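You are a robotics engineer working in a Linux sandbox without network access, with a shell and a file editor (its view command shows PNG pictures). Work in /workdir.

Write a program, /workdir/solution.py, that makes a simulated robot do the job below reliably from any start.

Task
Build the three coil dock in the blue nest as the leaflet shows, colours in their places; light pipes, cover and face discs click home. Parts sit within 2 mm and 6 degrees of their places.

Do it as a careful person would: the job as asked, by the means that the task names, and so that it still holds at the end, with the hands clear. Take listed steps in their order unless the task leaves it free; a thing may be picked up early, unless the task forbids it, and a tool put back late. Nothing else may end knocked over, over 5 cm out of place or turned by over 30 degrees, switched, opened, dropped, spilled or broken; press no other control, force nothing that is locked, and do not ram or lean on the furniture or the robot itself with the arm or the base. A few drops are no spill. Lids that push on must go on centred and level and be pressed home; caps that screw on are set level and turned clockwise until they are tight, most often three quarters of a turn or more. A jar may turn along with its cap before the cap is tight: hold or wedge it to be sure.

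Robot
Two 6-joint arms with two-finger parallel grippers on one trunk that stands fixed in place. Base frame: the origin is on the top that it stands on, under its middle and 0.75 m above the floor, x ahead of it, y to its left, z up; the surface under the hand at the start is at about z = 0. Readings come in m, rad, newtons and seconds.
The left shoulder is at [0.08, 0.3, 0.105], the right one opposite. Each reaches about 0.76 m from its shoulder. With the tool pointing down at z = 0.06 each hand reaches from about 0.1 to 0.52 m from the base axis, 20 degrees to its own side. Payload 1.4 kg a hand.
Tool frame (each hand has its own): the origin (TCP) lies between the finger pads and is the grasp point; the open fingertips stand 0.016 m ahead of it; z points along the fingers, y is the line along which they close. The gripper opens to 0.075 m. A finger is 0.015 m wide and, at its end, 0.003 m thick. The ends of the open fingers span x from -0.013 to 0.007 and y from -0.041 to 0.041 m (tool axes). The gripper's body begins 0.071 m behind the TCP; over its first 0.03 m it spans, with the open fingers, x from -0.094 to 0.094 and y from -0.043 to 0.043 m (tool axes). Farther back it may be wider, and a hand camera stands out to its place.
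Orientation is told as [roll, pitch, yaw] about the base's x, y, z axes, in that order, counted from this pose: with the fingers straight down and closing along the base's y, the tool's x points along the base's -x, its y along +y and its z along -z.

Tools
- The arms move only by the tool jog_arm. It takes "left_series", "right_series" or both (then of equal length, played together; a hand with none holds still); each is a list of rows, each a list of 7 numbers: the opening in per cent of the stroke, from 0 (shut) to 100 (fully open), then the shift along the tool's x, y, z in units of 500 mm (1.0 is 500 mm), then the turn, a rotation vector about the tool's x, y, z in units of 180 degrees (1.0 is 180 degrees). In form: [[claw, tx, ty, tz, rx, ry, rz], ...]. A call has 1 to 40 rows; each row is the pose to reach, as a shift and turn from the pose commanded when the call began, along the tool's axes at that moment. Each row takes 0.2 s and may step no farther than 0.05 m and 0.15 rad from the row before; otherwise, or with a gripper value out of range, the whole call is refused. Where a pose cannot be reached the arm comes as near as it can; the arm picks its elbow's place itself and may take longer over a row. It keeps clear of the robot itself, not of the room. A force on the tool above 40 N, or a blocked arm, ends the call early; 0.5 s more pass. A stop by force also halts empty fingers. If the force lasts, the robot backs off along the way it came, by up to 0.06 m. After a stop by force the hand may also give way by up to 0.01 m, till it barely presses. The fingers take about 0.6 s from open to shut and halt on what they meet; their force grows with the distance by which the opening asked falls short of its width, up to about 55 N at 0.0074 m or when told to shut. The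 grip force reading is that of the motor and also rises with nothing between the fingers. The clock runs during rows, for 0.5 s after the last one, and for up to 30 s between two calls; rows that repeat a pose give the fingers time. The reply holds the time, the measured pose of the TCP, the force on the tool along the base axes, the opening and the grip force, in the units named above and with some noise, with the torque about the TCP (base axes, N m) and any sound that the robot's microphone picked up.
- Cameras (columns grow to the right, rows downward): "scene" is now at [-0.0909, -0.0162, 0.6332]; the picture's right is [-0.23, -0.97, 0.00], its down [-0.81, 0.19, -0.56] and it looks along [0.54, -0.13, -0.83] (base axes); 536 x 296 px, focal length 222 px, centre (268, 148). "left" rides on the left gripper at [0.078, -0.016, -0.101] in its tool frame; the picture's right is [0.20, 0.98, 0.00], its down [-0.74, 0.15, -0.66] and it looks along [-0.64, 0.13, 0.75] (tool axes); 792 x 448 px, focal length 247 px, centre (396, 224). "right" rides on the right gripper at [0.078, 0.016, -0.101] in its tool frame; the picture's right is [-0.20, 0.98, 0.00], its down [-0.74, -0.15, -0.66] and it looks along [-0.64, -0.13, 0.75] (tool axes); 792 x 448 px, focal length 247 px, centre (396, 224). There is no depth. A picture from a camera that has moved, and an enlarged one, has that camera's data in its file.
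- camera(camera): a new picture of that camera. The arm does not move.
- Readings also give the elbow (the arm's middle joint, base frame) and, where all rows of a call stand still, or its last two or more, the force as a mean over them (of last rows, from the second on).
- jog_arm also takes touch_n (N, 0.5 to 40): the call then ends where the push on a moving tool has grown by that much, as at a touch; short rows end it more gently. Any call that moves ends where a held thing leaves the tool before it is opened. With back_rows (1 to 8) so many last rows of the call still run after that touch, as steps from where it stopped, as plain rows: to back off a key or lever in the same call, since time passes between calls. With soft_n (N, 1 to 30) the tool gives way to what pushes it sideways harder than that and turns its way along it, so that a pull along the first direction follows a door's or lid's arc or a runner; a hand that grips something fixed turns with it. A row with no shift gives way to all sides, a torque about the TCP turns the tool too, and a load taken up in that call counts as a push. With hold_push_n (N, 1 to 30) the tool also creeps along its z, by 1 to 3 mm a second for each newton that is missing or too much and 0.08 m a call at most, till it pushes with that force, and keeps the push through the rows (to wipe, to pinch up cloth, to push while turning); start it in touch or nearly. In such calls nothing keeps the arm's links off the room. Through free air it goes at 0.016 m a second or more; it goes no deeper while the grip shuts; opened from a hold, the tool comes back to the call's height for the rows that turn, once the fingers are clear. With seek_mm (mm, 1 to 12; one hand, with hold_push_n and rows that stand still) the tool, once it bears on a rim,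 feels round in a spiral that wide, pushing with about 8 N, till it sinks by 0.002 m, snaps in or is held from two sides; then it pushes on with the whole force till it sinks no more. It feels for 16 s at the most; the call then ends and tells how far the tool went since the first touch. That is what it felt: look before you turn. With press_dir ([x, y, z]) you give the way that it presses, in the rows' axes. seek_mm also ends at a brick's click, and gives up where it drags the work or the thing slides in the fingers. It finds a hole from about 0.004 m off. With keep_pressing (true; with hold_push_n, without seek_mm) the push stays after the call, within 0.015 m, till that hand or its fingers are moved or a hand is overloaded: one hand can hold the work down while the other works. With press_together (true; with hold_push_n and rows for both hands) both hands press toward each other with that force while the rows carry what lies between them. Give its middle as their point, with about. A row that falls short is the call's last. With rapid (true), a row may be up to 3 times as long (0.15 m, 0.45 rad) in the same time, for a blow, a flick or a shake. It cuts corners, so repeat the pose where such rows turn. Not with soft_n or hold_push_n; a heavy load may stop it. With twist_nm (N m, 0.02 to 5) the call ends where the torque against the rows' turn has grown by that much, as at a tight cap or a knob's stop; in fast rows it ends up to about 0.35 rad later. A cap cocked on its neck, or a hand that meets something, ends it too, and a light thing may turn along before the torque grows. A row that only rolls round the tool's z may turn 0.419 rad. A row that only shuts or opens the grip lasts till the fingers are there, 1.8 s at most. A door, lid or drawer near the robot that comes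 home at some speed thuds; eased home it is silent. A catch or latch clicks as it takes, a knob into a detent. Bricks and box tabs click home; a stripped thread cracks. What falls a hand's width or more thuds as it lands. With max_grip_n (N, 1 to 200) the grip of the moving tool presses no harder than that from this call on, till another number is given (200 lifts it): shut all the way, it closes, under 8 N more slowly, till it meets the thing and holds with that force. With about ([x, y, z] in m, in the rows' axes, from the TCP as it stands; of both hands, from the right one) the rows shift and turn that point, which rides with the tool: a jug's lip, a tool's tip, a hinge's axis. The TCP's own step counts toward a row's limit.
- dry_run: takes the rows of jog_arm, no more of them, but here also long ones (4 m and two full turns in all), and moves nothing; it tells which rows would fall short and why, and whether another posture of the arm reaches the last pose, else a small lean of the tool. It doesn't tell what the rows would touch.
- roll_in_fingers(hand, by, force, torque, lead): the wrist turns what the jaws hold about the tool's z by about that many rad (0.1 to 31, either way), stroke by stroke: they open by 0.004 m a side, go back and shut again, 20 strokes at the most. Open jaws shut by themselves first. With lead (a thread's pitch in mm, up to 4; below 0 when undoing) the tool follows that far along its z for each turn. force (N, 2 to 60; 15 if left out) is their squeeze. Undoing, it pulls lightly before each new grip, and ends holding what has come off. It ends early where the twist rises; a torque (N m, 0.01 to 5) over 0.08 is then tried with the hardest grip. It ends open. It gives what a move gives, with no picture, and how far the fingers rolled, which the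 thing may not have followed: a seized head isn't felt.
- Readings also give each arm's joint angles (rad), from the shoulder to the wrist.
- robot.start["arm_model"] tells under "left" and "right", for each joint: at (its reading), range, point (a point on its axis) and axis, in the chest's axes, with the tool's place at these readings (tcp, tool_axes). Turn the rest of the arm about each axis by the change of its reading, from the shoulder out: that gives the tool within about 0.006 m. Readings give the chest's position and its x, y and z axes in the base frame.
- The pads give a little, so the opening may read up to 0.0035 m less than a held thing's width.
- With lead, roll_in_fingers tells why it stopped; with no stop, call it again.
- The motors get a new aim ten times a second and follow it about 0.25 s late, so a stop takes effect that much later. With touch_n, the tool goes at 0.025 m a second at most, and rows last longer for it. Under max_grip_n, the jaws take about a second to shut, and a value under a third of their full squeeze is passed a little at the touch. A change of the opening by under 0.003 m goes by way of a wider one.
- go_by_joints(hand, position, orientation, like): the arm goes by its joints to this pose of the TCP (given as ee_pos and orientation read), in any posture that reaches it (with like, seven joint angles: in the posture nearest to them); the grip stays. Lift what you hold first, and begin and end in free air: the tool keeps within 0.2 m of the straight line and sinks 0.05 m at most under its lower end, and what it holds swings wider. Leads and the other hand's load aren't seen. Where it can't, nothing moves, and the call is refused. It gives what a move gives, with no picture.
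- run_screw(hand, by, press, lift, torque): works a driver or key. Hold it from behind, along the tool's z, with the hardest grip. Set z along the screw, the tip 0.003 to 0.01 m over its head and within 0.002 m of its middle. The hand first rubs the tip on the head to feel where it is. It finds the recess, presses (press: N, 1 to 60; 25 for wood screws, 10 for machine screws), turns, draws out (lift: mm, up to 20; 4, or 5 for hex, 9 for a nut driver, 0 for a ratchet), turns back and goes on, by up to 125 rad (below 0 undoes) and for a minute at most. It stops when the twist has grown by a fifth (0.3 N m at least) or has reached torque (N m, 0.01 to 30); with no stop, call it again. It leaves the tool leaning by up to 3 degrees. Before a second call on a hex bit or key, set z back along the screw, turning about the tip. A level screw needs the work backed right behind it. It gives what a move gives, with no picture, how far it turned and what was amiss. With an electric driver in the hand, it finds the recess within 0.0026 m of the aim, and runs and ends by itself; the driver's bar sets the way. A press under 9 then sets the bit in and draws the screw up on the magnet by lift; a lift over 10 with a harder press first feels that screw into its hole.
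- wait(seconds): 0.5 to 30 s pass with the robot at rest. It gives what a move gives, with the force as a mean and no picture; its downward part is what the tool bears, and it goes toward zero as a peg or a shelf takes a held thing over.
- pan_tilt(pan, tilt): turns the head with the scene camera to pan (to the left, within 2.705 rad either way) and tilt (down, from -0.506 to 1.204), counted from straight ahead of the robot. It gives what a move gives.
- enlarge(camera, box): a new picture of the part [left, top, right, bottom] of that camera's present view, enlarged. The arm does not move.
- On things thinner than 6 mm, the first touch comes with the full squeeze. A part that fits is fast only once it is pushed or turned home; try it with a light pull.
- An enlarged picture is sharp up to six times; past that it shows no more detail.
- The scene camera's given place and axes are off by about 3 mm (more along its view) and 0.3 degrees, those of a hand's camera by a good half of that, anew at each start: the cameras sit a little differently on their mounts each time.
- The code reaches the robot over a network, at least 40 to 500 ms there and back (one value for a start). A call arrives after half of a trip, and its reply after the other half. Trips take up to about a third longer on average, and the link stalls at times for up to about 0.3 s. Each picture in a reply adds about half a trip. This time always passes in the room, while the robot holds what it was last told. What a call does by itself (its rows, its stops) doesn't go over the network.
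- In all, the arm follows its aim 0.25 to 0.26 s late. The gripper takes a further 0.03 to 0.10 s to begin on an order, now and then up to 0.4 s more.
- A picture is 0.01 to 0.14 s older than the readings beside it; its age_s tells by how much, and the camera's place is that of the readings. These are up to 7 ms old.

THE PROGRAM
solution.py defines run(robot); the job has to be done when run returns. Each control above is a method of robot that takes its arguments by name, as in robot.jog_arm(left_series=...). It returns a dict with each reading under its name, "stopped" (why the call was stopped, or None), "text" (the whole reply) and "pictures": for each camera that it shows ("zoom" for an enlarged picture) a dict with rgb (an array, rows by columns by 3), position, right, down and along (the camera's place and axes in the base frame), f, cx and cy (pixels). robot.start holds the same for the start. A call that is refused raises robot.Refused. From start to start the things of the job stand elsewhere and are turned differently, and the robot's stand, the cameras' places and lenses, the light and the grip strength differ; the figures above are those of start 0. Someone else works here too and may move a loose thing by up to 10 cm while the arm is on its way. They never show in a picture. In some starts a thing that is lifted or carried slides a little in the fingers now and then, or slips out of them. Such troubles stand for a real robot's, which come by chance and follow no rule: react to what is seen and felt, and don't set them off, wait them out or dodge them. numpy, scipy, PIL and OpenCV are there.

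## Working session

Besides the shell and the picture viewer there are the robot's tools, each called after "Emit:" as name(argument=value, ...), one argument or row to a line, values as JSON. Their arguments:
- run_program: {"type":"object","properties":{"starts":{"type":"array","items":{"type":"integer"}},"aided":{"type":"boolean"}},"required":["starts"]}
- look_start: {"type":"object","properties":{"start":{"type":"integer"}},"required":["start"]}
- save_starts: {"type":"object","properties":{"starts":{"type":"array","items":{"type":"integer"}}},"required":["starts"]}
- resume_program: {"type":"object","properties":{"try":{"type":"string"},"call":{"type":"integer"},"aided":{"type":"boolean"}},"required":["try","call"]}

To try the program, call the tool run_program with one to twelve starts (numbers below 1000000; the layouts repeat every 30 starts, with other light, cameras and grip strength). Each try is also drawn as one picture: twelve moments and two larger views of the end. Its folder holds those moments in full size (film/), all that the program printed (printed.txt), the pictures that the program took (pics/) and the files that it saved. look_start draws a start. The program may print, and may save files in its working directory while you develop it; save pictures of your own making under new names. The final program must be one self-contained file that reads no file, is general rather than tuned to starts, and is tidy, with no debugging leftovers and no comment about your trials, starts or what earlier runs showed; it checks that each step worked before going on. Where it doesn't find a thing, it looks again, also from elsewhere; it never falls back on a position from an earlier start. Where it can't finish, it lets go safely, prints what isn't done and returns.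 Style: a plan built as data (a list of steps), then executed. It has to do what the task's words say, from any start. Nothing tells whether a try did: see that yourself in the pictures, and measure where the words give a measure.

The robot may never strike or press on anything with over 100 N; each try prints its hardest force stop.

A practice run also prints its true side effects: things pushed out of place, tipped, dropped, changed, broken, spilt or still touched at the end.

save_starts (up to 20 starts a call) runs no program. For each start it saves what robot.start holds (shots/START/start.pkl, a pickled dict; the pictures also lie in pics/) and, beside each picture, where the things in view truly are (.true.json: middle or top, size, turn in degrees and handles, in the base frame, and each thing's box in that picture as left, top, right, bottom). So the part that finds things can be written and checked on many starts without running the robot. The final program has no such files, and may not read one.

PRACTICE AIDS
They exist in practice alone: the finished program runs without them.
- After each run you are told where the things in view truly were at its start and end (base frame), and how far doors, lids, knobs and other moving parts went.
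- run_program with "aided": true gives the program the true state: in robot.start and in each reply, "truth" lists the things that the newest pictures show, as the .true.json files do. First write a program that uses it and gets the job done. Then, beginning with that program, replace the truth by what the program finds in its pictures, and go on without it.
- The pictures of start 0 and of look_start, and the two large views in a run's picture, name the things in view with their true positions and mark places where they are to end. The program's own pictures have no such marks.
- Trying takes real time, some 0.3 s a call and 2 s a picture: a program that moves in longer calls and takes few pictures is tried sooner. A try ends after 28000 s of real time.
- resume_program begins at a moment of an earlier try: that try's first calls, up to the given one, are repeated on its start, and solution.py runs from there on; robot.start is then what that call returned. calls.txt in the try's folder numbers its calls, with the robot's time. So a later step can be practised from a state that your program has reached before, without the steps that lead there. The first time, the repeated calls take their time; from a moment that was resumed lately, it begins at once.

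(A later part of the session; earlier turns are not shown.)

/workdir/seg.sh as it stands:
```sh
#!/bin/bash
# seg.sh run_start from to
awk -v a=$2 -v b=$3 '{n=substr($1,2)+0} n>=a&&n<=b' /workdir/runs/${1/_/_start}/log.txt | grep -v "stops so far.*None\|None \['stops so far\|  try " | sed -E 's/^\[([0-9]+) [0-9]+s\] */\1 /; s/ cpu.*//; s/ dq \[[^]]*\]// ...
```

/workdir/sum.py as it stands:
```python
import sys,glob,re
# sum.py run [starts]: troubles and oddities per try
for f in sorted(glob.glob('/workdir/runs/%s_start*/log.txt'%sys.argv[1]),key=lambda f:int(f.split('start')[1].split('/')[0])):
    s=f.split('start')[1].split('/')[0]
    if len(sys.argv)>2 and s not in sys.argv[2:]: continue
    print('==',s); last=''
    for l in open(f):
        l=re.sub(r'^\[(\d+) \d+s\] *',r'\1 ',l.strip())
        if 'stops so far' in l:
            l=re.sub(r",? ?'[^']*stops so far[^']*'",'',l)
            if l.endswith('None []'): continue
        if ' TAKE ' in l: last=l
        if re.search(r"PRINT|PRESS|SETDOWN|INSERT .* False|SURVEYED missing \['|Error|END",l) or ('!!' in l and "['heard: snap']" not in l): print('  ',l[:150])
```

Emit:
run_program(
  starts=[219,223,233,206,207,188,190,192,181,184],
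)

```text
start 219: the program ran to its end; ended at 1441 s after 706 calls; force stops 0; side effects: none; picture: runs/035_start219/film.png
truly, at the start (base frame, m): dock floor middle [0.169, 0.558, 0.024], turned 55.0 degrees; green circuit board middle [0.314, 0.556, 0.018], turned -89.0 degrees; small fan middle [0.171, -0.065, 0.007], turned 3.0 degrees; finned heat sink middle [0.364, -0.239, 0.005], turned 9.0 degrees; ferrite disc middle [0.237, -0.005, 0.016], turned -90.0 degrees; blue rimmed coil middle [0.313, -0.08, 0.017], turned -90.0 degrees; finned heat sink middle [0.203, 0.207, 0.005], turned -94.0 degrees; ferrite disc middle [0.237, -0.08, 0.016], turned -90.0 degrees; yellow rimmed coil middle [0.313, -0.155, 0.017], turned -90.0 degrees; finned heat sink middle [0.092, -0.059, 0.005], turned 44.0 degrees; ferrite disc middle [0.237, -0.155, 0.016], turned -90.0 degrees; red rimmed coil middle [0.313, -0.005, 0.017], turned -90.0 degrees; light pipe middle [0.395, 0.021, 0.012], turned -6.0 degrees; white dock cover middle [0.441, 0.513, 0.017], turned -90.0 degrees; black face disc middle [0.461, 0.004, 0.005], turned -152.0 degrees; grey face disc middle [0.592, 0.018, 0.005], turned 48.0 degrees
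truly, at the end (base frame, m): dock floor middle [0.3, 0.23, 0.026], turned -90.0 degrees; green circuit board middle [0.3, 0.23, 0.026], turned -90.0 degrees; small fan middle [0.299, 0.344, 0.03], turned 90.0 degrees; blue rimmed coil middle [0.3, 0.302, 0.038], turned 135.0 degrees; ferrite disc middle [0.3, 0.228, 0.035], turned 14.0 degrees; yellow rimmed coil middle [0.3, 0.228, 0.038], turned 75.0 degrees; ferrite disc middle [0.299, 0.154, 0.035], turned 163.0 degrees; red rimmed coil middle [0.299, 0.154, 0.038], turned -73.0 degrees; light pipe middle [0.3, 0.191, 0.036], turned -96.0 degrees; light pipe middle [0.299, 0.265, 0.036], turned 110.0 degrees; light pipe middle [0.3, 0.117, 0.036], turned 67.0 degrees; white dock cover middle [0.3, 0.23, 0.031], turned -90.0 degrees; black face disc middle [0.299, 0.302, 0.048], turned 88.0 degrees; grey face disc middle [0.3, 0.228, 0.048], turned -104.0 degrees; pink face disc middle [0.3, 0.154, 0.048], turned 29.0 degrees
Trouble: the fingers do not get down beside the light pipe.
Trouble: the fingers do not get down beside the light pipe.
Trouble: the fingers do not get down beside the light pipe.
All parts are fitted.

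start 223: the program ran to its end; ended at 1041 s after 512 calls; force stops 0; side effects: none; picture: runs/035_start223/film.png
truly, at the start (base frame, m): dock floor middle [0.261, 0.102, 0.029], turned 90.0 degrees; green circuit board middle [0.335, 0.305, 0.018], turned -90.0 degrees; small fan middle [0.507, -0.301, 0.007], turned -86.0 degrees; finned heat sink middle [0.354, -0.55, 0.005], turned 74.0 degrees; ferrite disc middle [0.237, -0.255, 0.016], turned -90.0 degrees; blue rimmed coil middle [0.313, -0.33, 0.017], turned -90.0 degrees; finned heat sink middle [0.426, -0.449, 0.005], turned 12.0 degrees; ferrite disc middle [0.237, -0.33, 0.016], turned -90.0 degrees; yellow rimmed coil middle [0.313, -0.405, 0.017], turned -90.0 degrees; finned heat sink middle [0.447, -0.251, 0.005], turned 77.0 degrees; red rimmed coil middle [0.313, -0.255, 0.017], turned -90.0 degrees; light pipe middle [0.406, 0.039, 0.012], turned -106.0 degrees; light pipe middle [0.359, 0.04, 0.012], turned 127.0 degrees; white dock cover middle [0.443, 0.297, 0.017], turned 87.0 degrees; black face disc middle [0.518, -0.445, 0.005], turned 22.0 degrees; grey face disc middle [0.411, -0.045, 0.005], turned -138.0 degrees
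truly, at the end (base frame, m): dock floor middle [0.3, -0.02, 0.026], turned -90.0 degrees; green circuit board middle [0.3, -0.02, 0.026], turned -90.0 degrees; ferrite disc middle [0.301, -0.096, 0.035], turned 15.0 degrees; blue rimmed coil middle [0.3, 0.052, 0.038], turned -135.0 degrees; ferrite disc middle [0.3, -0.022, 0.035], turned -75.0 degrees; yellow rimmed coil middle [0.3, -0.022, 0.038], turned -15.0 degrees; ferrite disc middle [0.3, 0.052, 0.035], turned 61.0 degrees; red rimmed coil middle [0.3, -0.096, 0.038], turned -60.0 degrees; light pipe middle [0.3, -0.059, 0.036], turned -136.0 degrees; light pipe middle [0.3, -0.133, 0.036], turned 157.0 degrees; light pipe middle [0.301, 0.015, 0.036], turned -142.0 degrees; white dock cover middle [0.3, -0.02, 0.031], turned -90.0 degrees; black face disc middle [0.3, 0.052, 0.048], turned 127.0 degrees; grey face disc middle [0.3, -0.022, 0.048], turned 12.0 degrees; pink face disc middle [0.3, -0.096, 0.048], turned -81.0 degrees
All parts are fitted.

start 233: the program ran to its end; ended at 1812 s after 822 calls; force stops 0; side effects: none; picture: runs/035_start233/film.png
truly, at the start (base frame, m): dock floor middle [0.195, 0.355, 0.03], turned -90.0 degrees; green circuit board middle [0.285, 0.355, 0.018], turned -90.0 degrees; small fan middle [0.361, -0.259, 0.007], turned 116.0 degrees; finned heat sink middle [0.038, -0.173, 0.005], turned 120.0 degrees; ferrite disc middle [0.187, -0.205, 0.016], turned -90.0 degrees; blue rimmed coil middle [0.263, -0.28, 0.017], turned -90.0 degrees; finned heat sink middle [0.121, -0.111, 0.005], turned -50.0 degrees; ferrite disc middle [0.187, -0.28, 0.016], turned -90.0 degrees; yellow rimmed coil middle [0.263, -0.355, 0.017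], turned -90.0 degrees; finned heat sink middle [0.311, -0.465, 0.005], turned 60.0 degrees; ferrite disc middle [0.187, -0.355, 0.016], turned -90.0 degrees; red rimmed coil middle [0.263, -0.205, 0.017], turned -90.0 degrees; light pipe middle [0.333, 0.316, 0.012], turned 0.0 degrees; white dock cover middle [0.384, 0.289, 0.017], turned -90.0 degrees; black face disc middle [0.138, -0.433, 0.005], turned 38.0 degrees; grey face disc middle [0.448, -0.477, 0.005], turned 24.0 degrees
truly, at the end (base frame, m): dock floor middle [0.25, 0.03, 0.026], turned -90.0 degrees; green circuit board middle [0.25, 0.03, 0.026], turned -90.0 degrees; ferrite disc middle [0.25, 0.102, 0.035], turned 2.0 degrees; blue rimmed coil middle [0.25, 0.102, 0.038], turned -105.0 degrees; ferrite disc middle [0.25, -0.046, 0.035], turned -89.0 degrees; yellow rimmed coil middle [0.25, 0.028, 0.038], turned 29.0 degrees; ferrite disc middle [0.25, 0.028, 0.035], turned 0.0 degrees; red rimmed coil middle [0.25, -0.046, 0.038], turned -75.0 degrees; light pipe middle [0.249, -0.083, 0.036], turned 106.0 degrees; light pipe middle [0.25, -0.009, 0.036], turned 118.0 degrees; light pipe middle [0.25, 0.065, 0.036], turned -71.0 degrees; white dock cover middle [0.25, 0.03, 0.031], turned -90.0 degrees; black face disc middle [0.25, 0.102, 0.048], turned 129.0 degrees; grey face disc middle [0.25, 0.028, 0.048], turned 38.0 degrees; pink face disc middle [0.25, -0.046, 0.048], turned -92.0 degrees
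Trouble: the light pipe is not where it was seen.
All parts are fitted.

start 206: the program ran to its end; ended at 1444 s after 628 calls; force stops 0; side effects: none; picture: runs/035_start206/film.png
truly, at the start (base frame, m): dock floor middle [0.201, 0.425, 0.026], turned -83.0 degrees; green circuit board middle [0.335, 0.555, 0.018], turned -90.0 degrees; small fan middle [0.164, -0.161, 0.007], turned 35.0 degrees; finned heat sink middle [0.378, -0.218, 0.005], turned 168.0 degrees; ferrite disc middle [0.237, -0.005, 0.016], turned -90.0 degrees; blue rimmed coil middle [0.313, -0.08, 0.017], turned -90.0 degrees; finned heat sink middle [0.136, -0.237, 0.005], turned 52.0 degrees; ferrite disc middle [0.237, -0.08, 0.016], turned -90.0 degrees; yellow rimmed coil middle [0.313, -0.155, 0.017], turned -90.0 degrees; finned heat sink middle [0.443, 0.278, 0.005], turned -58.0 degrees; ferrite disc middle [0.237, -0.155, 0.016], turned -90.0 degrees; red rimmed coil middle [0.313, -0.005, 0.017], turned -90.0 degrees; light pipe middle [0.352, 0.24, 0.012], turned -165.0 degrees; light pipe middle [0.484, 0.376, 0.012], turned -2.0 degrees; light pipe middle [0.476, 0.11, 0.012], turned 61.0 degrees; white dock cover middle [0.485, 0.624, 0.017], turned -70.0 degrees
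truly, at the end (base frame, m): dock floor middle [0.3, 0.23, 0.026], turned -90.0 degrees; green circuit board middle [0.3, 0.231, 0.026], turned -90.0 degrees; ferrite disc middle [0.299, 0.303, 0.035], turned 40.0 degrees; blue rimmed coil middle [0.3, 0.303, 0.038], turned 133.0 degrees; ferrite disc middle [0.299, 0.229, 0.035], turned 14.0 degrees; yellow rimmed coil middle [0.299, 0.228, 0.038], turned 0.0 degrees; ferrite disc middle [0.3, 0.155, 0.035], turned 165.0 degrees; red rimmed coil middle [0.299, 0.155, 0.038], turned -74.0 degrees; light pipe middle [0.3, 0.118, 0.036], turned 165.0 degrees; light pipe middle [0.299, 0.266, 0.036], turned -121.0 degrees; light pipe middle [0.3, 0.192, 0.036], turned 167.0 degrees; white dock cover middle [0.3, 0.23, 0.031], turned -90.0 degrees; black face disc middle [0.3, 0.302, 0.048], turned -174.0 degrees; grey face disc middle [0.3, 0.228, 0.048], turned -11.0 degrees; pink face disc middle [0.3, 0.154, 0.048], turned 54.0 degrees
All parts are fitted.

start 207: the program ran to its end; ended at 1177 s after 596 calls; force stops 0; side effects: none; picture: runs/035_start207/film.png
truly, at the start (base frame, m): dock floor middle [0.261, 0.377, 0.03], turned 87.0 degrees; green circuit board middle [0.335, 0.355, 0.018], turned -90.0 degrees; small fan middle [0.181, -0.15, 0.007], turned -156.0 degrees; finned heat sink middle [0.176, -0.036, 0.005], turned 33.0 degrees; ferrite disc middle [0.237, -0.205, 0.016], turned -90.0 degrees; blue rimmed coil middle [0.313, -0.28, 0.017], turned -90.0 degrees; finned heat sink middle [0.401, -0.051, 0.005], turned 138.0 degrees; ferrite disc middle [0.237, -0.28, 0.016], turned -90.0 degrees; yellow rimmed coil middle [0.313, -0.355, 0.017], turned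 -90.0 degrees; finned heat sink middle [0.407, -0.428, 0.005], turned -123.0 degrees; ferrite disc middle [0.237, -0.355, 0.016], turned -90.0 degrees; red rimmed coil middle [0.313, -0.205, 0.017], turned -90.0 degrees; light pipe middle [0.389, -0.171, 0.012], turned 102.0 degrees; light pipe middle [0.451, -0.082, 0.012], turned 175.0 degrees; white dock cover middle [0.453, 0.387, 0.017], turned -86.0 degrees; black face disc middle [0.478, -0.269, 0.005], turned 64.0 degrees
truly, at the end (base frame, m): dock floor middle [0.3, 0.03, 0.026], turned -90.0 degrees; green circuit board middle [0.3, 0.03, 0.026], turned -90.0 degrees; ferrite disc middle [0.299, -0.046, 0.035], turned -105.0 degrees; blue rimmed coil middle [0.3, 0.102, 0.038], turned -150.0 degrees; ferrite disc middle [0.299, 0.028, 0.035], turned -30.0 degrees; yellow rimmed coil middle [0.3, 0.028, 0.038], turned -14.0 degrees; ferrite disc middle [0.3, 0.102, 0.035], turned 180.0 degrees; red rimmed coil middle [0.3, -0.046, 0.038], turned -61.0 degrees; light pipe middle [0.3, -0.009, 0.036], turned 131.0 degrees; light pipe middle [0.299, -0.083, 0.036], turned 85.0 degrees; light pipe middle [0.3, 0.065, 0.036], turned 147.0 degrees; white dock cover middle [0.3, 0.03, 0.031], turned -90.0 degrees; black face disc middle [0.3, 0.102, 0.048], turned 154.0 degrees; grey face disc middle [0.3, 0.028, 0.048], turned 138.0 degrees; pink face disc middle [0.299, -0.046, 0.048], turned 80.0 degrees
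Trouble: the heat sink is not where it was seen.
All parts are fitted.

start 188: the program ran to its end; ended at 1197 s after 572 calls; force stops 0; side effects: none; picture: runs/035_start188/film.png
truly, at the start (base frame, m): dock floor middle [0.234, 0.206, 0.03], turned 82.0 degrees; green circuit board middle [0.335, 0.255, 0.018], turned -90.0 degrees; finned heat sink middle [0.39, -0.101, 0.005], turned -71.0 degrees; ferrite disc middle [0.237, -0.305, 0.016], turned -90.0 degrees; blue rimmed coil middle [0.313, -0.38, 0.017], turned -90.0 degrees; finned heat sink middle [0.136, -0.52, 0.005], turned 74.0 degrees; ferrite disc middle [0.237, -0.38, 0.016], turned -90.0 degrees; yellow rimmed coil middle [0.313, -0.455, 0.017], turned -90.0 degrees; finned heat sink middle [0.471, -0.19, 0.005], turned -6.0 degrees; red rimmed coil middle [0.313, -0.305, 0.017], turned -90.0 degrees; light pipe middle [0.504, 0.256, 0.012], turned 62.0 degrees; light pipe middle [0.426, -0.233, 0.012], turned -56.0 degrees; white dock cover middle [0.437, 0.237, 0.017], turned 94.0 degrees; black face disc middle [0.446, -0.308, 0.005], turned -38.0 degrees; grey face disc middle [0.427, -0.022, 0.005], turned 102.0 degrees; pink face disc middle [0.155, -0.257, 0.005], turned -131.0 degrees
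truly, at the end (base frame, m): dock floor middle [0.3, -0.07, 0.026], turned -90.0 degrees; green circuit board middle [0.3, -0.07, 0.026], turned -90.0 degrees; finned heat sink middle [0.3, -0.072, 0.029], turned -46.0 degrees; ferrite disc middle [0.299, -0.146, 0.035], turned 29.0 degrees; blue rimmed coil middle [0.3, 0.002, 0.038], turned 45.0 degrees; ferrite disc middle [0.3, -0.072, 0.035], turned 45.0 degrees; yellow rimmed coil middle [0.3, -0.072, 0.038], turned -15.0 degrees; ferrite disc middle [0.3, 0.002, 0.035], turned 60.0 degrees; red rimmed coil middle [0.3, -0.146, 0.038], turned -61.0 degrees; light pipe middle [0.3, -0.109, 0.036], turned 0.0 degrees; light pipe middle [0.3, -0.183, 0.036], turned 157.0 degrees; light pipe middle [0.3, -0.035, 0.036], turned -26.0 degrees; white dock cover middle [0.3, -0.07, 0.031], turned -90.0 degrees; black face disc middle [0.3, 0.002, 0.048], turned 67.0 degrees; grey face disc middle [0.3, -0.072, 0.048], turned -108.0 degrees; pink face disc middle [0.3, -0.146, 0.048], turned -132.0 degrees
Trouble: the floor does not sit right.
All parts are fitted.

start 190: the program ran to its end; ended at 1354 s after 625 calls; force stops 0; side effects: none; picture: runs/035_start190/film.png
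truly, at the start (base frame, m): dock floor middle [0.181, 0.112, 0.022], turned 52.0 degrees; green circuit board middle [0.335, 0.355, 0.018], turned -90.0 degrees; ferrite disc middle [0.237, -0.205, 0.016], turned -90.0 degrees; blue rimmed coil middle [0.313, -0.28, 0.017], turned -90.0 degrees; finned heat sink middle [0.441, -0.422, 0.005], turned -17.0 degrees; ferrite disc middle [0.237, -0.28, 0.016], turned -90.0 degrees; yellow rimmed coil middle [0.313, -0.355, 0.017], turned -90.0 degrees; finned heat sink middle [0.427, -0.028, 0.005], turned -166.0 degrees; ferrite disc middle [0.237, -0.355, 0.016], turned -90.0 degrees; red rimmed coil middle [0.313, -0.205, 0.017], turned -90.0 degrees; light pipe middle [0.472, 0.202, 0.012], turned 93.0 degrees; light pipe middle [0.386, -0.154, 0.012], turned -107.0 degrees; light pipe middle [0.449, 0.166, 0.012], turned -178.0 degrees; white dock cover middle [0.43, 0.381, 0.017], turned -85.0 degrees; black face disc middle [0.351, -0.5, 0.005], turned 2.0 degrees; grey face disc middle [0.135, -0.169, 0.005], turned 137.0 degrees
truly, at the end (base frame, m): dock floor middle [0.3, 0.03, 0.026], turned -90.0 degrees; green circuit board middle [0.299, 0.03, 0.026], turned -90.0 degrees; ferrite disc middle [0.299, 0.028, 0.035], turned 47.0 degrees; blue rimmed coil middle [0.299, 0.102, 0.038], turned -150.0 degrees; ferrite disc middle [0.299, 0.102, 0.035], turned -104.0 degrees; yellow rimmed coil middle [0.299, 0.028, 0.038], turned -15.0 degrees; ferrite disc middle [0.299, -0.047, 0.035], turned 61.0 degrees; red rimmed coil middle [0.299, -0.046, 0.038], turned -60.0 degrees; light pipe middle [0.3, -0.083, 0.036], turned 49.0 degrees; light pipe middle [0.299, -0.009, 0.036], turned -167.0 degrees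; light pipe middle [0.299, 0.065, 0.036], turned -104.0 degrees; white dock cover middle [0.3, 0.03, 0.031], turned -90.0 degrees; black face disc middle [0.3, 0.102, 0.048], turned 122.0 degrees; grey face disc middle [0.3, 0.028, 0.048], turned -148.0 degrees; pink face disc middle [0.3, -0.046, 0.048], turned -51.0 degrees
Trouble: the ferrite is not where it was seen.
Trouble: the right arm was stopped: stopped in row 3 (right hand): the held thing left the tool; the commanded pose is now the measured one.
All parts are fitted.

start 192: the program ran to its end; ended at 1496 s after 666 calls; force stops 0; side effects: none; picture: runs/035_start192/film.png
truly, at the start (base frame, m): dock floor middle [0.226, 0.643, 0.03], turned 78.0 degrees; green circuit board middle [0.335, 0.555, 0.018], turned -90.0 degrees; small fan middle [0.074, -0.149, 0.007], turned -103.0 degrees; finned heat sink middle [0.497, -0.033, 0.005], turned -95.0 degrees; ferrite disc middle [0.237, -0.005, 0.016], turned -90.0 degrees; blue rimmed coil middle [0.313, -0.08, 0.017], turned -90.0 degrees; finned heat sink middle [0.289, -0.264, 0.005], turned 2.0 degrees; ferrite disc middle [0.237, -0.08, 0.016], turned -90.0 degrees; yellow rimmed coil middle [0.313, -0.155, 0.017], turned -90.0 degrees; finned heat sink middle [0.095, 0.059, 0.005], turned 94.0 degrees; ferrite disc middle [0.237, -0.155, 0.016], turned -90.0 degrees; red rimmed coil middle [0.313, -0.005, 0.017], turned -90.0 degrees; light pipe middle [0.405, 0.287, 0.012], turned -153.0 degrees; white dock cover middle [0.496, 0.642, 0.017], turned -95.0 degrees; black face disc middle [0.451, 0.114, 0.005], turned 32.0 degrees; grey face disc middle [0.587, -0.066, 0.005], turned 70.0 degrees
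truly, at the end (base frame, m): dock floor middle [0.3, 0.23, 0.026], turned -90.0 degrees; green circuit board middle [0.3, 0.23, 0.026], turned -90.0 degrees; ferrite disc middle [0.299, 0.302, 0.035], turned 43.0 degrees; blue rimmed coil middle [0.299, 0.302, 0.038], turned 134.0 degrees; ferrite disc middle [0.3, 0.228, 0.035], turned 14.0 degrees; yellow rimmed coil middle [0.299, 0.228, 0.038], turned 134.0 degrees; ferrite disc middle [0.299, 0.154, 0.035], turned -126.0 degrees; red rimmed coil middle [0.299, 0.154, 0.038], turned -75.0 degrees; light pipe middle [0.299, 0.117, 0.036], turned 96.0 degrees; light pipe middle [0.299, 0.191, 0.036], turned 176.0 degrees; light pipe middle [0.3, 0.265, 0.036], turned -72.0 degrees; white dock cover middle [0.3, 0.23, 0.031], turned -90.0 degrees; black face disc middle [0.3, 0.302, 0.048], turned -117.0 degrees; grey face disc middle [0.3, 0.228, 0.048], turned 141.0 degrees; pink face disc middle [0.299, 0.154, 0.048], turned -86.0 degrees
Trouble: the left arm was stopped: stopped in row 9 (left hand): the held thing left the tool; the commanded pose is now the measured one.
Trouble: the left arm was stopped: stopped in row 21 (left hand): the held thing left the tool; the commanded pose is now the measured one.
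Trouble: the left arm was stopped: stopped in row 19 (left hand): the held thing left the tool; the commanded pose is now the measured one.
Trouble: the fingers do not get down beside the pink face disc.
All parts are fitted.

start 181: the program ran to its end; ended at 1263 s after 623 calls; force stops 0; side effects: none; picture: runs/035_start181/film.png
truly, at the start (base frame, m): dock floor middle [0.162, 0.488, 0.019], turned 148.0 degrees; green circuit board middle [0.335, 0.455, 0.018], turned -90.0 degrees; small fan middle [0.389, -0.289, 0.007], turned 170.0 degrees; finned heat sink middle [0.602, -0.262, 0.005], turned -120.0 degrees; ferrite disc middle [0.237, -0.105, 0.016], turned -90.0 degrees; blue rimmed coil middle [0.313, -0.18, 0.017], turned -90.0 degrees; finned heat sink middle [0.135, 0.025, 0.005], turned 3.0 degrees; ferrite disc middle [0.237, -0.18, 0.016], turned -90.0 degrees; yellow rimmed coil middle [0.313, -0.255, 0.017], turned -90.0 degrees; finned heat sink middle [0.169, 0.143, 0.005], turned 150.0 degrees; ferrite disc middle [0.237, -0.255, 0.016], turned -90.0 degrees; red rimmed coil middle [0.313, -0.105, 0.017], turned -90.0 degrees; light pipe middle [0.47, 0.151, 0.012], turned -180.0 degrees; white dock cover middle [0.56, 0.552, 0.017], turned 178.0 degrees; black face disc middle [0.545, -0.141, 0.005], turned -83.0 degrees; grey face disc middle [0.463, 0.274, 0.005], turned 112.0 degrees
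truly, at the end (base frame, m): dock floor middle [0.3, 0.13, 0.026], turned -90.0 degrees; green circuit board middle [0.3, 0.13, 0.026], turned -90.0 degrees; ferrite disc middle [0.3, 0.202, 0.035], turned 148.0 degrees; blue rimmed coil middle [0.3, 0.202, 0.038], turned 111.0 degrees; ferrite disc middle [0.3, 0.128, 0.035], turned -180.0 degrees; yellow rimmed coil middle [0.3, 0.128, 0.038], turned 75.0 degrees; ferrite disc middle [0.3, 0.054, 0.035], turned 77.0 degrees; red rimmed coil middle [0.3, 0.054, 0.038], turned -60.0 degrees; light pipe middle [0.299, 0.091, 0.036], turned 43.0 degrees; light pipe middle [0.299, 0.017, 0.036], turned 45.0 degrees; light pipe middle [0.3, 0.165, 0.036], turned -38.0 degrees; white dock cover middle [0.3, 0.13, 0.031], turned -90.0 degrees; black face disc middle [0.3, 0.202, 0.048], turned -117.0 degrees; grey face disc middle [0.3, 0.128, 0.048], turned 127.0 degrees; pink face disc middle [0.3, 0.054, 0.048], turned 45.0 degrees
Trouble: the right arm was stopped: stopped in row 27 (right hand): the held thing left the tool; the commanded pose is now the measured one.
All parts are fitted.

start 184: the program ran to its end; ended at 1383 s after 610 calls; force stops 0; side effects: none; picture: runs/035_start184/film.png
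truly, at the start (base frame, m): dock floor middle [0.155, 0.459, 0.025], turned 177.0 degrees; green circuit board middle [0.335, 0.555, 0.018], turned -90.0 degrees; small fan middle [0.432, -0.134, 0.007], turned -80.0 degrees; finned heat sink middle [0.427, 0.043, 0.005], turned 161.0 degrees; ferrite disc middle [0.237, -0.005, 0.016], turned -90.0 degrees; blue rimmed coil middle [0.313, -0.08, 0.017], turned -90.0 degrees; finned heat sink middle [0.461, -0.027, 0.005], turned -107.0 degrees; ferrite disc middle [0.237, -0.08, 0.016], turned -91.0 degrees; yellow rimmed coil middle [0.313, -0.155, 0.017], turned -90.0 degrees; finned heat sink middle [0.421, -0.234, 0.005], turned 81.0 degrees; ferrite disc middle [0.237, -0.155, 0.016], turned -90.0 degrees; red rimmed coil middle [0.313, -0.005, 0.017], turned -90.0 degrees; light pipe middle [0.437, 0.243, 0.012], turned 27.0 degrees; light pipe middle [0.288, 0.393, 0.012], turned -35.0 degrees; light pipe middle [0.478, 0.182, 0.012], turned 97.0 degrees; white dock cover middle [0.433, 0.551, 0.017], turned -94.0 degrees
truly, at the end (base frame, m): dock floor middle [0.3, 0.23, 0.026], turned -90.0 degrees; green circuit board middle [0.3, 0.23, 0.026], turned -90.0 degrees; small fan middle [0.299, 0.344, 0.03], turned 0.0 degrees; blue rimmed coil middle [0.299, 0.302, 0.038], turned 15.0 degrees; ferrite disc middle [0.3, 0.228, 0.035], turned 13.0 degrees; yellow rimmed coil middle [0.3, 0.228, 0.038], turned 126.0 degrees; ferrite disc middle [0.3, 0.154, 0.035], turned 165.0 degrees; red rimmed coil middle [0.3, 0.154, 0.038], turned -74.0 degrees; light pipe middle [0.3, 0.265, 0.036], turned 103.0 degrees; light pipe middle [0.3, 0.117, 0.036], turned -155.0 degrees; light pipe middle [0.3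, 0.191, 0.036], turned -171.0 degrees; white dock cover middle [0.3, 0.23, 0.031], turned -90.0 degrees; black face disc middle [0.3, 0.302, 0.048], turned 24.0 degrees; grey face disc middle [0.3, 0.228, 0.048], turned -56.0 degrees; pink face disc middle [0.3, 0.154, 0.048], turned -98.0 degrees
All parts are fitted.
```

```bash
cd /workdir; cp -r src /workdir/exp/src_035; python sum.py 035 | cut -c1-170
```

```text
== 181
   110 SETDOWN
   477 SETDOWN
   526 SETDOWN
   527 !! jog_arm stopped in row 27 (right hand): the held thing left the tool; the commanded pose is now the measured one ['stopped in row 27 (right han
   527 PRINT Trouble: the right arm was stopped: stopped in row 27 (right hand): the held thing left the tool; the commanded pose is now the measured one
   570 PRESS black face disc -72 0
   623 PRINT All parts are fitted.
   623 END cpu 130
== 184
   114 SETDOWN
   493 SETDOWN
   567 SETDOWN
   610 PRINT All parts are fitted.
   610 END cpu 115
== 188
   64 PRINT Trouble: the floor does not sit right.
   543 SETDOWN
   572 PRINT All parts are fitted.
   572 END cpu 115
== 190
   40 SURVEYED missing ['fan']
   150 SETDOWN
   392 PRINT Trouble: the ferrite is not where it was seen.
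   410 !! jog_arm stopped in row 3 (right hand): the held thing left the tool; the commanded pose is now the measured one ['stopped in row 3 (right hand)
   410 PRINT Trouble: the right arm was stopped: stopped in row 3 (right hand): the held thing left the tool; the commanded pose is now the measured one.
   625 PRINT All parts are fitted.
   625 END cpu 125
== 192
   206 !! jog_arm stopped in row 9 (left hand): the held thing left the tool; the commanded pose is now the measured one ['stopped in row 9 (left hand): 
   206 PRINT Trouble: the left arm was stopped: stopped in row 9 (left hand): the held thing left the tool; the commanded pose is now the measured one.
   364 !! jog_arm stopped in row 21 (left hand): the held thing left the tool; the commanded pose is now the measured one ['stopped in row 21 (left hand)
   364 PRINT Trouble: the left arm was stopped: stopped in row 21 (left hand): the held thing left the tool; the commanded pose is now the measured one.
   496 SETDOWN
   544 !! jog_arm stopped in row 19 (left hand): the held thing left the tool; the commanded pose is now the measured one ['stopped in row 19 (left hand)
   544 PRINT Trouble: the left arm was stopped: stopped in row 19 (left hand): the held thing left the tool; the commanded pose is now the measured one.
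   551 PRESS black face disc -72 0
   570 SETDOWN
   602 !! jog_arm None ['heard: pop']
   605 PRESS grey face disc 2 0
   621 PRINT Trouble: the fingers do not get down beside the pink face disc.
   656 PRESS pink face disc 76 0
   666 PRINT All parts are fitted.
   666 END cpu 149
== 206
   248 SETDOWN
   295 SETDOWN
   500 SETDOWN
   551 SETDOWN
   628 PRINT All parts are fitted.
   628 END cpu 124
== 207
   213 PRINT Trouble: the heat sink is not where it was seen.
   527 PRESS black face disc -72 0
   596 PRINT All parts are fitted.
   596 END cpu 119
== 219
   54 SURVEYED missing ['light pipe']
   272 !! jog_arm None ["left hand out of reach, approached as far as the arm can: row 3 (row 3: the arm would meet the robot's body; short by 0.006 m an
   274 !! jog_arm None ["left hand out of reach, approached as far as the arm can: row 1 (row 1: the arm would meet the robot's body; short by 0.006 m an
   276 !! jog_arm None ["left hand out of reach, approached as far as the arm can: row 1 (row 1: the arm would meet the robot's body; short by 0.008 m an
   277 !! jog_arm None ["left hand out of reach, approached as far as the arm can: row 1 (row 1: the arm would meet the robot's body; short by 0.007 m an
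   278 !! jog_arm None ["left hand out of reach, approached as far as the arm can: row 1 (row 1: the arm would meet the robot's body; short by 0.007 m an
   278 PRINT Trouble: the fingers do not get down beside the light pipe.
   284 !! jog_arm None ["left hand out of reach, approached as far as the arm can: row 3 (row 3: the arm would meet the robot's body; short by 0.007 m an
   286 !! jog_arm None ["left hand out of reach, approached as far as the arm can: row 1 (row 1: the arm would meet the robot's body; short by 0.005 m an
   288 !! jog_arm None ["left hand out of reach, approached as far as the arm can: row 1 (row 1: the arm would meet the robot's body; short by 0.008 m an
   289 !! jog_arm None ["left hand out of reach, approached as far as the arm can: row 1 (row 1: the arm would meet the robot's body; short by 0.007 m an
   290 !! jog_arm None ["left hand out of reach, approached as far as the arm can: row 1 (row 1: the arm would meet the robot's body; short by 0.008 m an
   290 PRINT Trouble: the fingers do not get down beside the light pipe.
   296 !! jog_arm None ["left hand out of reach, approached as far as the arm can: row 3 (row 3: the arm would meet the robot's body; short by 0.006 m an
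   298 !! jog_arm None ["left hand out of reach, approached as far as the arm can: row 1 (row 1: the arm would meet the robot's body; short by 0.006 m an
   300 !! jog_arm None ["left hand out of reach, approached as far as the arm can: row 1 (row 1: the arm would meet the robot's body; short by 0.008 m an
   301 !! jog_arm None ["left hand out of reach, approached as far as the arm can: row 1 (row 1: the arm would meet the robot's body; short by 0.008 m an
   302 !! jog_arm None ["left hand out of reach, approached as far as the arm can: row 1 (row 1: the arm would meet the robot's body; short by 0.008 m an
   302 PRINT Trouble: the fingers do not get down beside the light pipe.
   480 INSERT ferrite False  clicks 3/3 r(6.6 -8.0 0.5) t(-0.0 0.5 3.9)
   634 SETDOWN
   696 PRESS pink face disc 76 0
   706 PRINT All parts are fitted.
   706 END cpu 154
== 223
   512 PRINT All parts are fitted.
   512 END cpu 111
== 233
   174 PRINT Trouble: the light pipe is not where it was seen.
   757 PRESS black face disc -72 0
   822 PRINT All parts are fitted.
   822 END cpu 231
```

View /workdir/runs/035_start192/film.png

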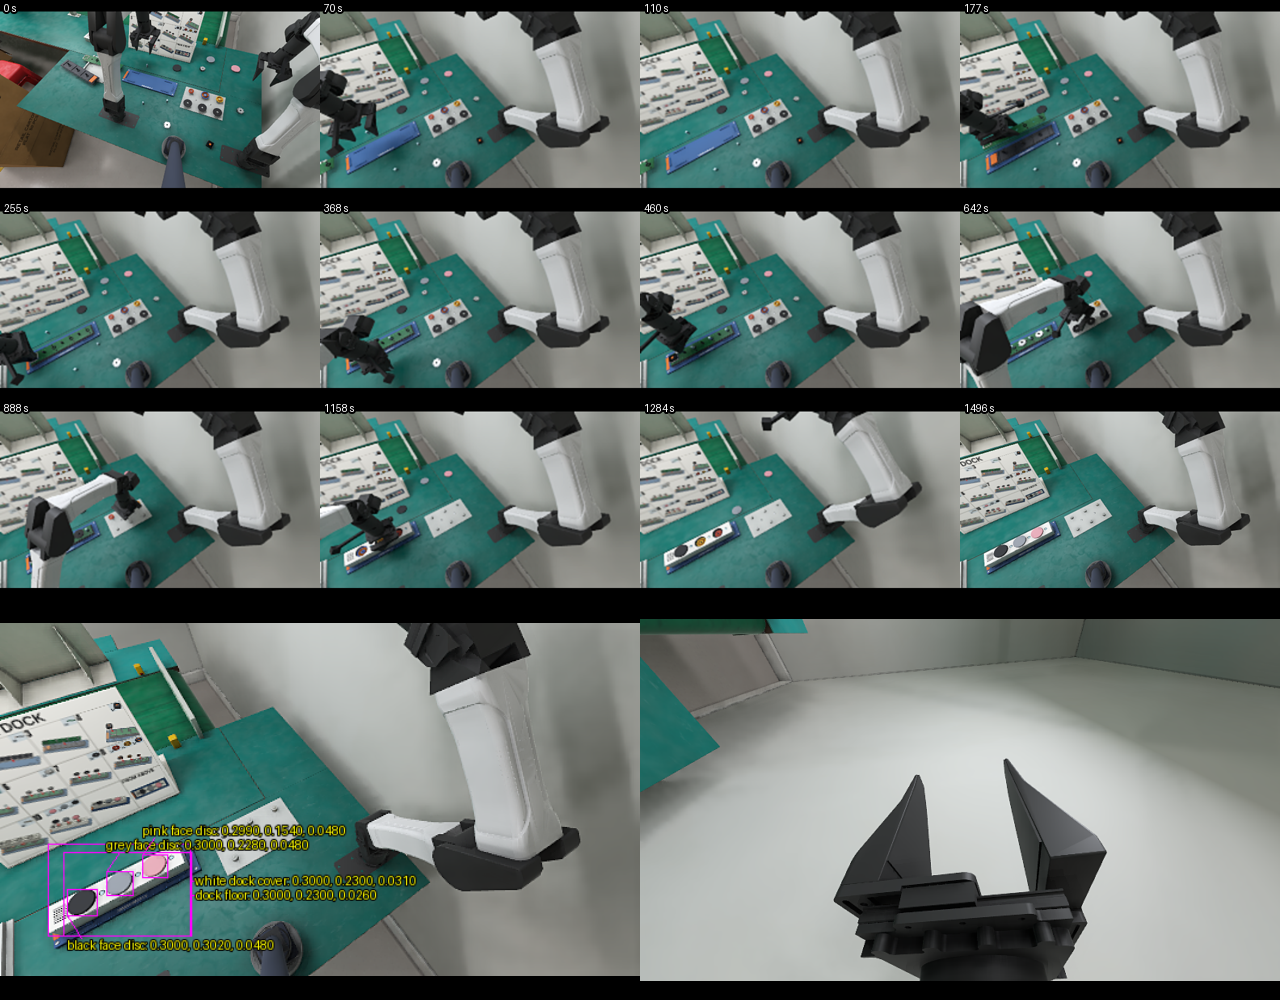

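```bash
cd /workdir; ./seg.sh 035_219 255 330 190 | cut -c1-210
```

```text
255 grip left 0.0 -> 8.9 N 34.2
256 move left n=12 at [392.8 26.8 64.5] err [ 0.7 -0.7 2.4] F [ 0. -0. -2.] w 8.9
257 see#107 left light pipe HELD OK 0.87 n=43 r(-0.7 0.6 0.0) t(0.1 1.2 0.1)
258 move left n=38 at [290.4 198.7 68.5] err [-0.6 0.1 -0.8] F [0. 0. 1.] w 8.9
259 see#108 left nest OK 0.83 n=708 r(-0.3 -0.1 0.0) t(1.0 -1.3 -0.6)
259 see#109 left light pipe HELD OK 0.93 n=42 r(-0.1 0.3 0.0) t(-0.1 -0.1 0.1)
260 move left n=5 at [290.8 198.7 59.3] err [-0.1 0. -0. ] F [0. 0. 2.] w 8.9
261 see#110 left nest OK 0.83 n=700 r(-0.0 -0.0 0.1) t(0.0 0.0 -0.2)
261 see#111 left light pipe HELD OK 0.92 n=41 r(-0.0 0.2 0.0) t(0.0 0.1 -0.3)
262 move left n=8 at [291.3 198.3 50.3] err [ 0.5 -0.4 -0.1] F [-2. 0. -0.] w 8.9
263 move left n=2 push 3 at [291.4 198.5 48.9] err [ 0.6 -0.2 -0.4] F [ 1. -1. 1.] w 8.9
264 move left n=2 push 5 at [291.9 198.3 48.9] err [ 1.1 -0.4 -0.4] F [-0. 0. 1.] w 8.9
265 !! jog_arm None ['heard: snap']
265 move left n=2 push 7 at [291.3 199. 48.1] err [ 0.4 0.3 -1.2] F [ 0. -0. 1.] w 8.9
265 INSERT light pipe True clicks 2/2 r(0.2 -0.0 0.0) t(-0.3 0.5 -1.2)
266 grip left 18.0 -> 17.5 N 0.0
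267 move left n=10 at [292.4 199. 79.2] err [ 1.1 -0.3 1.2] F [-0. -0. 0.] w 17.5
268 see#112 left nest OK 0.84 n=745 r(-0.0 0.0 0.1) t(-0.5 -0.3 0.2)
269 see#113 left light pipe OK 0.90 0.87 n=78 r(0.3 -0.2 -0.0) t(-0.2 -0.8 1.6)
269 CHECK light pipe r(0.2 -0.1 0.0) t(-0.0 -0.1 0.2)
269 TAKE light pipe [0.124, 0.34, 0.0] tilt 0 to [0.295, 0.123, 0.023] left grip 2 cost 7.7 pitch -8 yaw 0 -> -44
270 move left n=38 at [122.2 344.9 62.9] err [-0.3 -0.1 -0. ] F [-1. 1. 0.] w 39.3
271 see#114 left light pipe OK 0.80 0.80 n=104 r(0.0 0.6 0.0) t(-3.6 -1.5 2.2)
272 !! jog_arm None ["left hand out of reach, approached as far as the arm can: row 3 (row 3: the arm would meet the robot's body; short by 0.006 m and 0.0 rad)"]
272 move left n=6 at [123.3 345.2 56.5] err [ 1. 0.5 10.4] F [0. 0. 0.] w 21.5
273 see#115 left light pipe OK 0.79 n=104 r(0.3 0.1 0.0) t(-1.0 0.0 1.8)
274 !! jog_arm None ["left hand out of reach, approached as far as the arm can: row 1 (row 1: the arm would meet the robot's body; short by 0.006 m and 0.0 rad)"]
274 move left n=9 at [123.6 345.4 55.6] err [ 1.4 0.8 24.5] F [-1. 0. -0.] w 19.6
275 see#116 left light pipe OK 0.80 n=102 r(0.2 0.2 0.0) t(-0.7 0.4 1.6)
276 !! jog_arm None ["left hand out of reach, approached as far as the arm can: row 1 (row 1: the arm would meet the robot's body; short by 0.008 m and 0.0 rad)"]
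276 move left n=6 at [123.7 345.3 55.4] err [ 1.5 0.7 24.2] F [-1. -0. -0.] w 19.6
277 !! jog_arm None ["left hand out of reach, approached as far as the arm can: row 1 (row 1: the arm would meet the robot's body; short by 0.007 m and 0.0 rad)"]
277 move left n=6 at [123.7 345.3 55.4] err [ 1.5 0.7 24.2] F [-1. -0. -0.] w 19.6
278 !! jog_arm None ["left hand out of reach, approached as far as the arm can: row 1 (row 1: the arm would meet the robot's body; short by 0.007 m and 0.0 rad)"]
278 move left n=6 at [123.7 345.3 55.4] err [ 1.6 0.7 24.2] F [-0. 0. -1.] w 19.6
278 PRINT Trouble: the fingers do not get down beside the light pipe.
280 move left n=10 at [123.8 345.2 85.3] err [ 0. -0.2 -0.2] F [-0. -0. -1.] w 19.6
280 TAKE light pipe [0.124, 0.34, 0.0] tilt 0 to [0.295, 0.123, 0.023] left grip 2 cost 9.7 pitch -8 yaw 0 -> -44
282 move left n=12 at [121.4 344.2 63. ] err [-0.8 -0.4 -0.2] F [-0. 2. 1.] w 39.7
283 see#117 left light pipe OK 0.81 0.81 n=104 r(0.1 0.3 0.0) t(-1.9 -0.1 2.0)
284 !! jog_arm None ["left hand out of reach, approached as far as the arm can: row 3 (row 3: the arm would meet the robot's body; short by 0.007 m and 0.0 rad)"]
284 move left n=6 at [121.5 344.2 56.8] err [-0.6 -0.3 10.5] F [-2. -1. -0.] w 24.9
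285 see#118 left light pipe OK 0.79 n=104 r(0.2 0.1 0.0) t(-1.0 -0.2 1.5)
286 !! jog_arm None ["left hand out of reach, approached as far as the arm can: row 1 (row 1: the arm would meet the robot's body; short by 0.005 m and 0.0 rad)"]
286 move left n=9 at [122.2 344.7 56.8] err [ 0.1 0.3 25.5] F [-0. 0. -0.] w 19.7
287 see#119 left light pipe OK 0.77 n=98 r(0.1 0.0 0.0) t(-0.4 0.4 1.5)
288 !! jog_arm None ["left hand out of reach, approached as far as the arm can: row 1 (row 1: the arm would meet the robot's body; short by 0.008 m and 0.0 rad)"]
288 move left n=6 at [122.2 344.6 56.6] err [ 0.2 0.1 25.2] F [-1. -1. 1.] w 19.7
289 !! jog_arm None ["left hand out of reach, approached as far as the arm can: row 1 (row 1: the arm would meet the robot's body; short by 0.007 m and 0.0 rad)"]
289 move left n=6 at [122.2 344.6 56.7] err [ 0.2 0.1 25.3] F [-1. 0. 0.] w 19.7
290 !! jog_arm None ["left hand out of reach, approached as far as the arm can: row 1 (row 1: the arm would meet the robot's body; short by 0.008 m and 0.0 rad)"]
290 move left n=6 at [122.2 344.7 56.7] err [ 0.2 0.2 25.3] F [-1. -1. -0.] w 19.7
290 PRINT Trouble: the fingers do not get down beside the light pipe.
292 move left n=10 at [121.8 344.2 86.2] err [-0.4 -0.4 -0.5] F [ 1. -1. -1.] w 19.7
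292 TAKE light pipe [0.123, 0.34, 0.0] tilt 0 to [0.295, 0.123, 0.023] left grip 2 cost 15.7 pitch -8 yaw 0 -> -44
294 move left n=12 at [120.8 344.1 63.7] err [-1.1 -0.4 0.4] F [ 0. 1. -0.] w 39.9
295 see#120 left light pipe OK 0.81 0.81 n=104 r(0.0 0.1 0.0) t(-1.7 0.0 2.0)
296 !! jog_arm None ["left hand out of reach, approached as far as the arm can: row 3 (row 3: the arm would meet the robot's body; short by 0.006 m and 0.0 rad)"]
296 move left n=6 at [121.1 343.8 57.2] err [-0.8 -0.6 10.8] F [0. 0. 1.] w 21.6
297 see#121 left light pipe OK 0.79 n=98 r(0.2 0.0 0.0) t(-0.4 0.2 1.4)
298 !! jog_arm None ["left hand out of reach, approached as far as the arm can: row 1 (row 1: the arm would meet the robot's body; short by 0.006 m and 0.0 rad)"]
298 move left n=9 at [120.6 343.5 56.6] err [-1.2 -0.8 25.1] F [ 0. -0. 0.] w 19.8
299 see#122 left light pipe OK 0.76 n=92 r(0.3 0.1 0.0) t(-0.6 -0.0 0.9)
300 !! jog_arm None ["left hand out of reach, approached as far as the arm can: row 1 (row 1: the arm would meet the robot's body; short by 0.008 m and 0.0 rad)"]
300 move left n=6 at [120.9 343.7 56.5] err [-1. -0.6 25. ] F [ 0. -0. -0.] w 19.8
301 !! jog_arm None ["left hand out of reach, approached as far as the arm can: row 1 (row 1: the arm would meet the robot's body; short by 0.008 m and 0.0 rad)"]
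301 move left n=6 at [120.9 343.7 56.5] err [-1. -0.6 25. ] F [-1. -1. 0.] w 19.8
302 !! jog_arm None ["left hand out of reach, approached as far as the arm can: row 1 (row 1: the arm would meet the robot's body; short by 0.008 m and 0.0 rad)"]
302 move left n=6 at [121. 343.7 56.5] err [-0.9 -0.6 25. ] F [ 0. -0. -0.] w 19.8
302 PRINT Trouble: the fingers do not get down beside the light pipe.
304 move left n=10 at [120.8 343.7 86. ] err [-0.1 0. -0.5] F [-0. 0. -1.] w 19.8
304 TAKE light pipe [0.123, 0.339, 0.001] tilt 0 to [0.295, 0.123, 0.023] left grip 2 cost 25.8 pitch -15 yaw -15 -> 46
306 move left n=15 at [135.4 352.9 61.5] err [ 0.5 -1. 0.5] F [1. 1. 0.] w 39.6
307 see#123 left light pipe OK 0.89 n=105 r(-0.2 0.7 0.0) t(-1.9 -0.3 1.9)
308 move left n=6 at [128.6 348. 45.5] err [-0.7 -0.9 -0.3] F [0. 1. 0.] w 19.8
309 see#124 left light pipe OK 0.82 n=105 r(-0.1 0.5 0.0) t(-0.7 -0.3 1.3)
310 move left n=6 at [123.7 344.4 31.2] err [-0.6 0.1 -1.2] F [0. 0. 0.] w 19.8
311 see#125 left light pipe OK 0.81 n=104 r(-0.1 0.3 0.0) t(-0.6 -0.1 0.5)
312 move left n=2 at [124.8 345.8 31.8] err [ 0.4 1.5 -0.6] F [ 1. -1. -1.] w 19.8
313 grip left 0.0 -> 9.0 N 34.9
314 move left n=10 at [125.3 346. 65.3] err [0.5 0.3 0.1] F [ 1. 0. -1.] w 8.9
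315 see#126 left light pipe HELD OK 0.79 0.85 n=40 r(1.4 -1.7 0.0) t(1.1 1.5 -0.4)
317 move left n=48 at [293.6 123.3 76.4] err [-2.3 0.3 -0.6] F [ 1. -0. 1.] w 8.8
318 see#127 left nest OK 0.86 n=349 r(-0.1 -0.2 0.1) t(0.9 -1.3 -0.2)
318 see#128 left light pipe HELD OK 0.91 n=42 r(1.1 -0.5 0.0) t(0.0 -0.1 -0.3)
319 move left n=5 at [295.3 125. 67.2] err [-0.2 1.8 0.1] F [-0. 0. 0.] w 8.8
320 see#129 left nest OK 0.86 n=320 r(0.2 -0.1 -0.1) t(0.1 0.3 -0.1)
320 see#130 left light pipe HELD OK 0.90 n=42 r(0.9 -0.4 0.0) t(0.1 -0.1 -0.4)
321 move left n=2 at [295.3 123.9 67.1] err [-0.1 0.5 0.9] F [ 1. -0. 0.] w 8.8
322 see#131 left nest OK 0.87 n=326 r(0.1 -0.0 -0.0) t(0.3 -0.2 0.0)
322 see#132 left light pipe HELD OK 0.92 n=42 r(0.7 -0.2 0.0) t(0.1 -0.0 -0.3)
323 move left n=2 at [295. 123.8 65.6] err [-0.2 0.3 -0.6] F [1. 0. 0.] w 8.8
324 see#133 left nest OK 0.86 n=320 r(0.1 -0.0 -0.0) t(-0.0 -0.0 -0.2)
324 see#134 left light pipe HELD OK 0.92 n=41 r(0.6 -0.2 0.0) t(0.1 -0.0 -0.3)
325 move left n=7 at [295.1 124.5 57.4] err [-0.1 0.9 -0.8] F [ 1. -1. 0.] w 8.8
326 !! jog_arm None ['heard: snap']
326 move left n=2 push 3 at [295.5 124.7 55.8] err [ 0.3 1.2 -1.3] F [ 1. -0. 2.] w 8.8
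326 INSERT light pipe True clicks 3/3 r(0.2 -0.3 0.0) t(1.4 0.3 -1.3)
327 grip left 18.0 -> 17.5 N 0.0
328 move left n=9 at [295.8 124.2 82.6] err [ 0.4 -0.4 0.7] F [-1. 0. 0.] w 17.5
329 see#135 left nest OK 0.89 n=329 r(-0.0 -0.0 0.1) t(-0.4 -0.2 -0.2)
330 see#136 left light pipe OK 0.88 0.88 n=78 r(0.5 0.1 -0.0) t(-0.3 0.1 1.4)
330 CHECK light pipe r(0.3 0.0 -0.0) t(0.0 0.1 0.2)
330 TAKE heat sink [0.196, 0.212, 0.0] tilt 0 to [0.291, 0.308, 0.023] left grip 0 cost 1.0 pitch -0 yaw 14 -> 61
```

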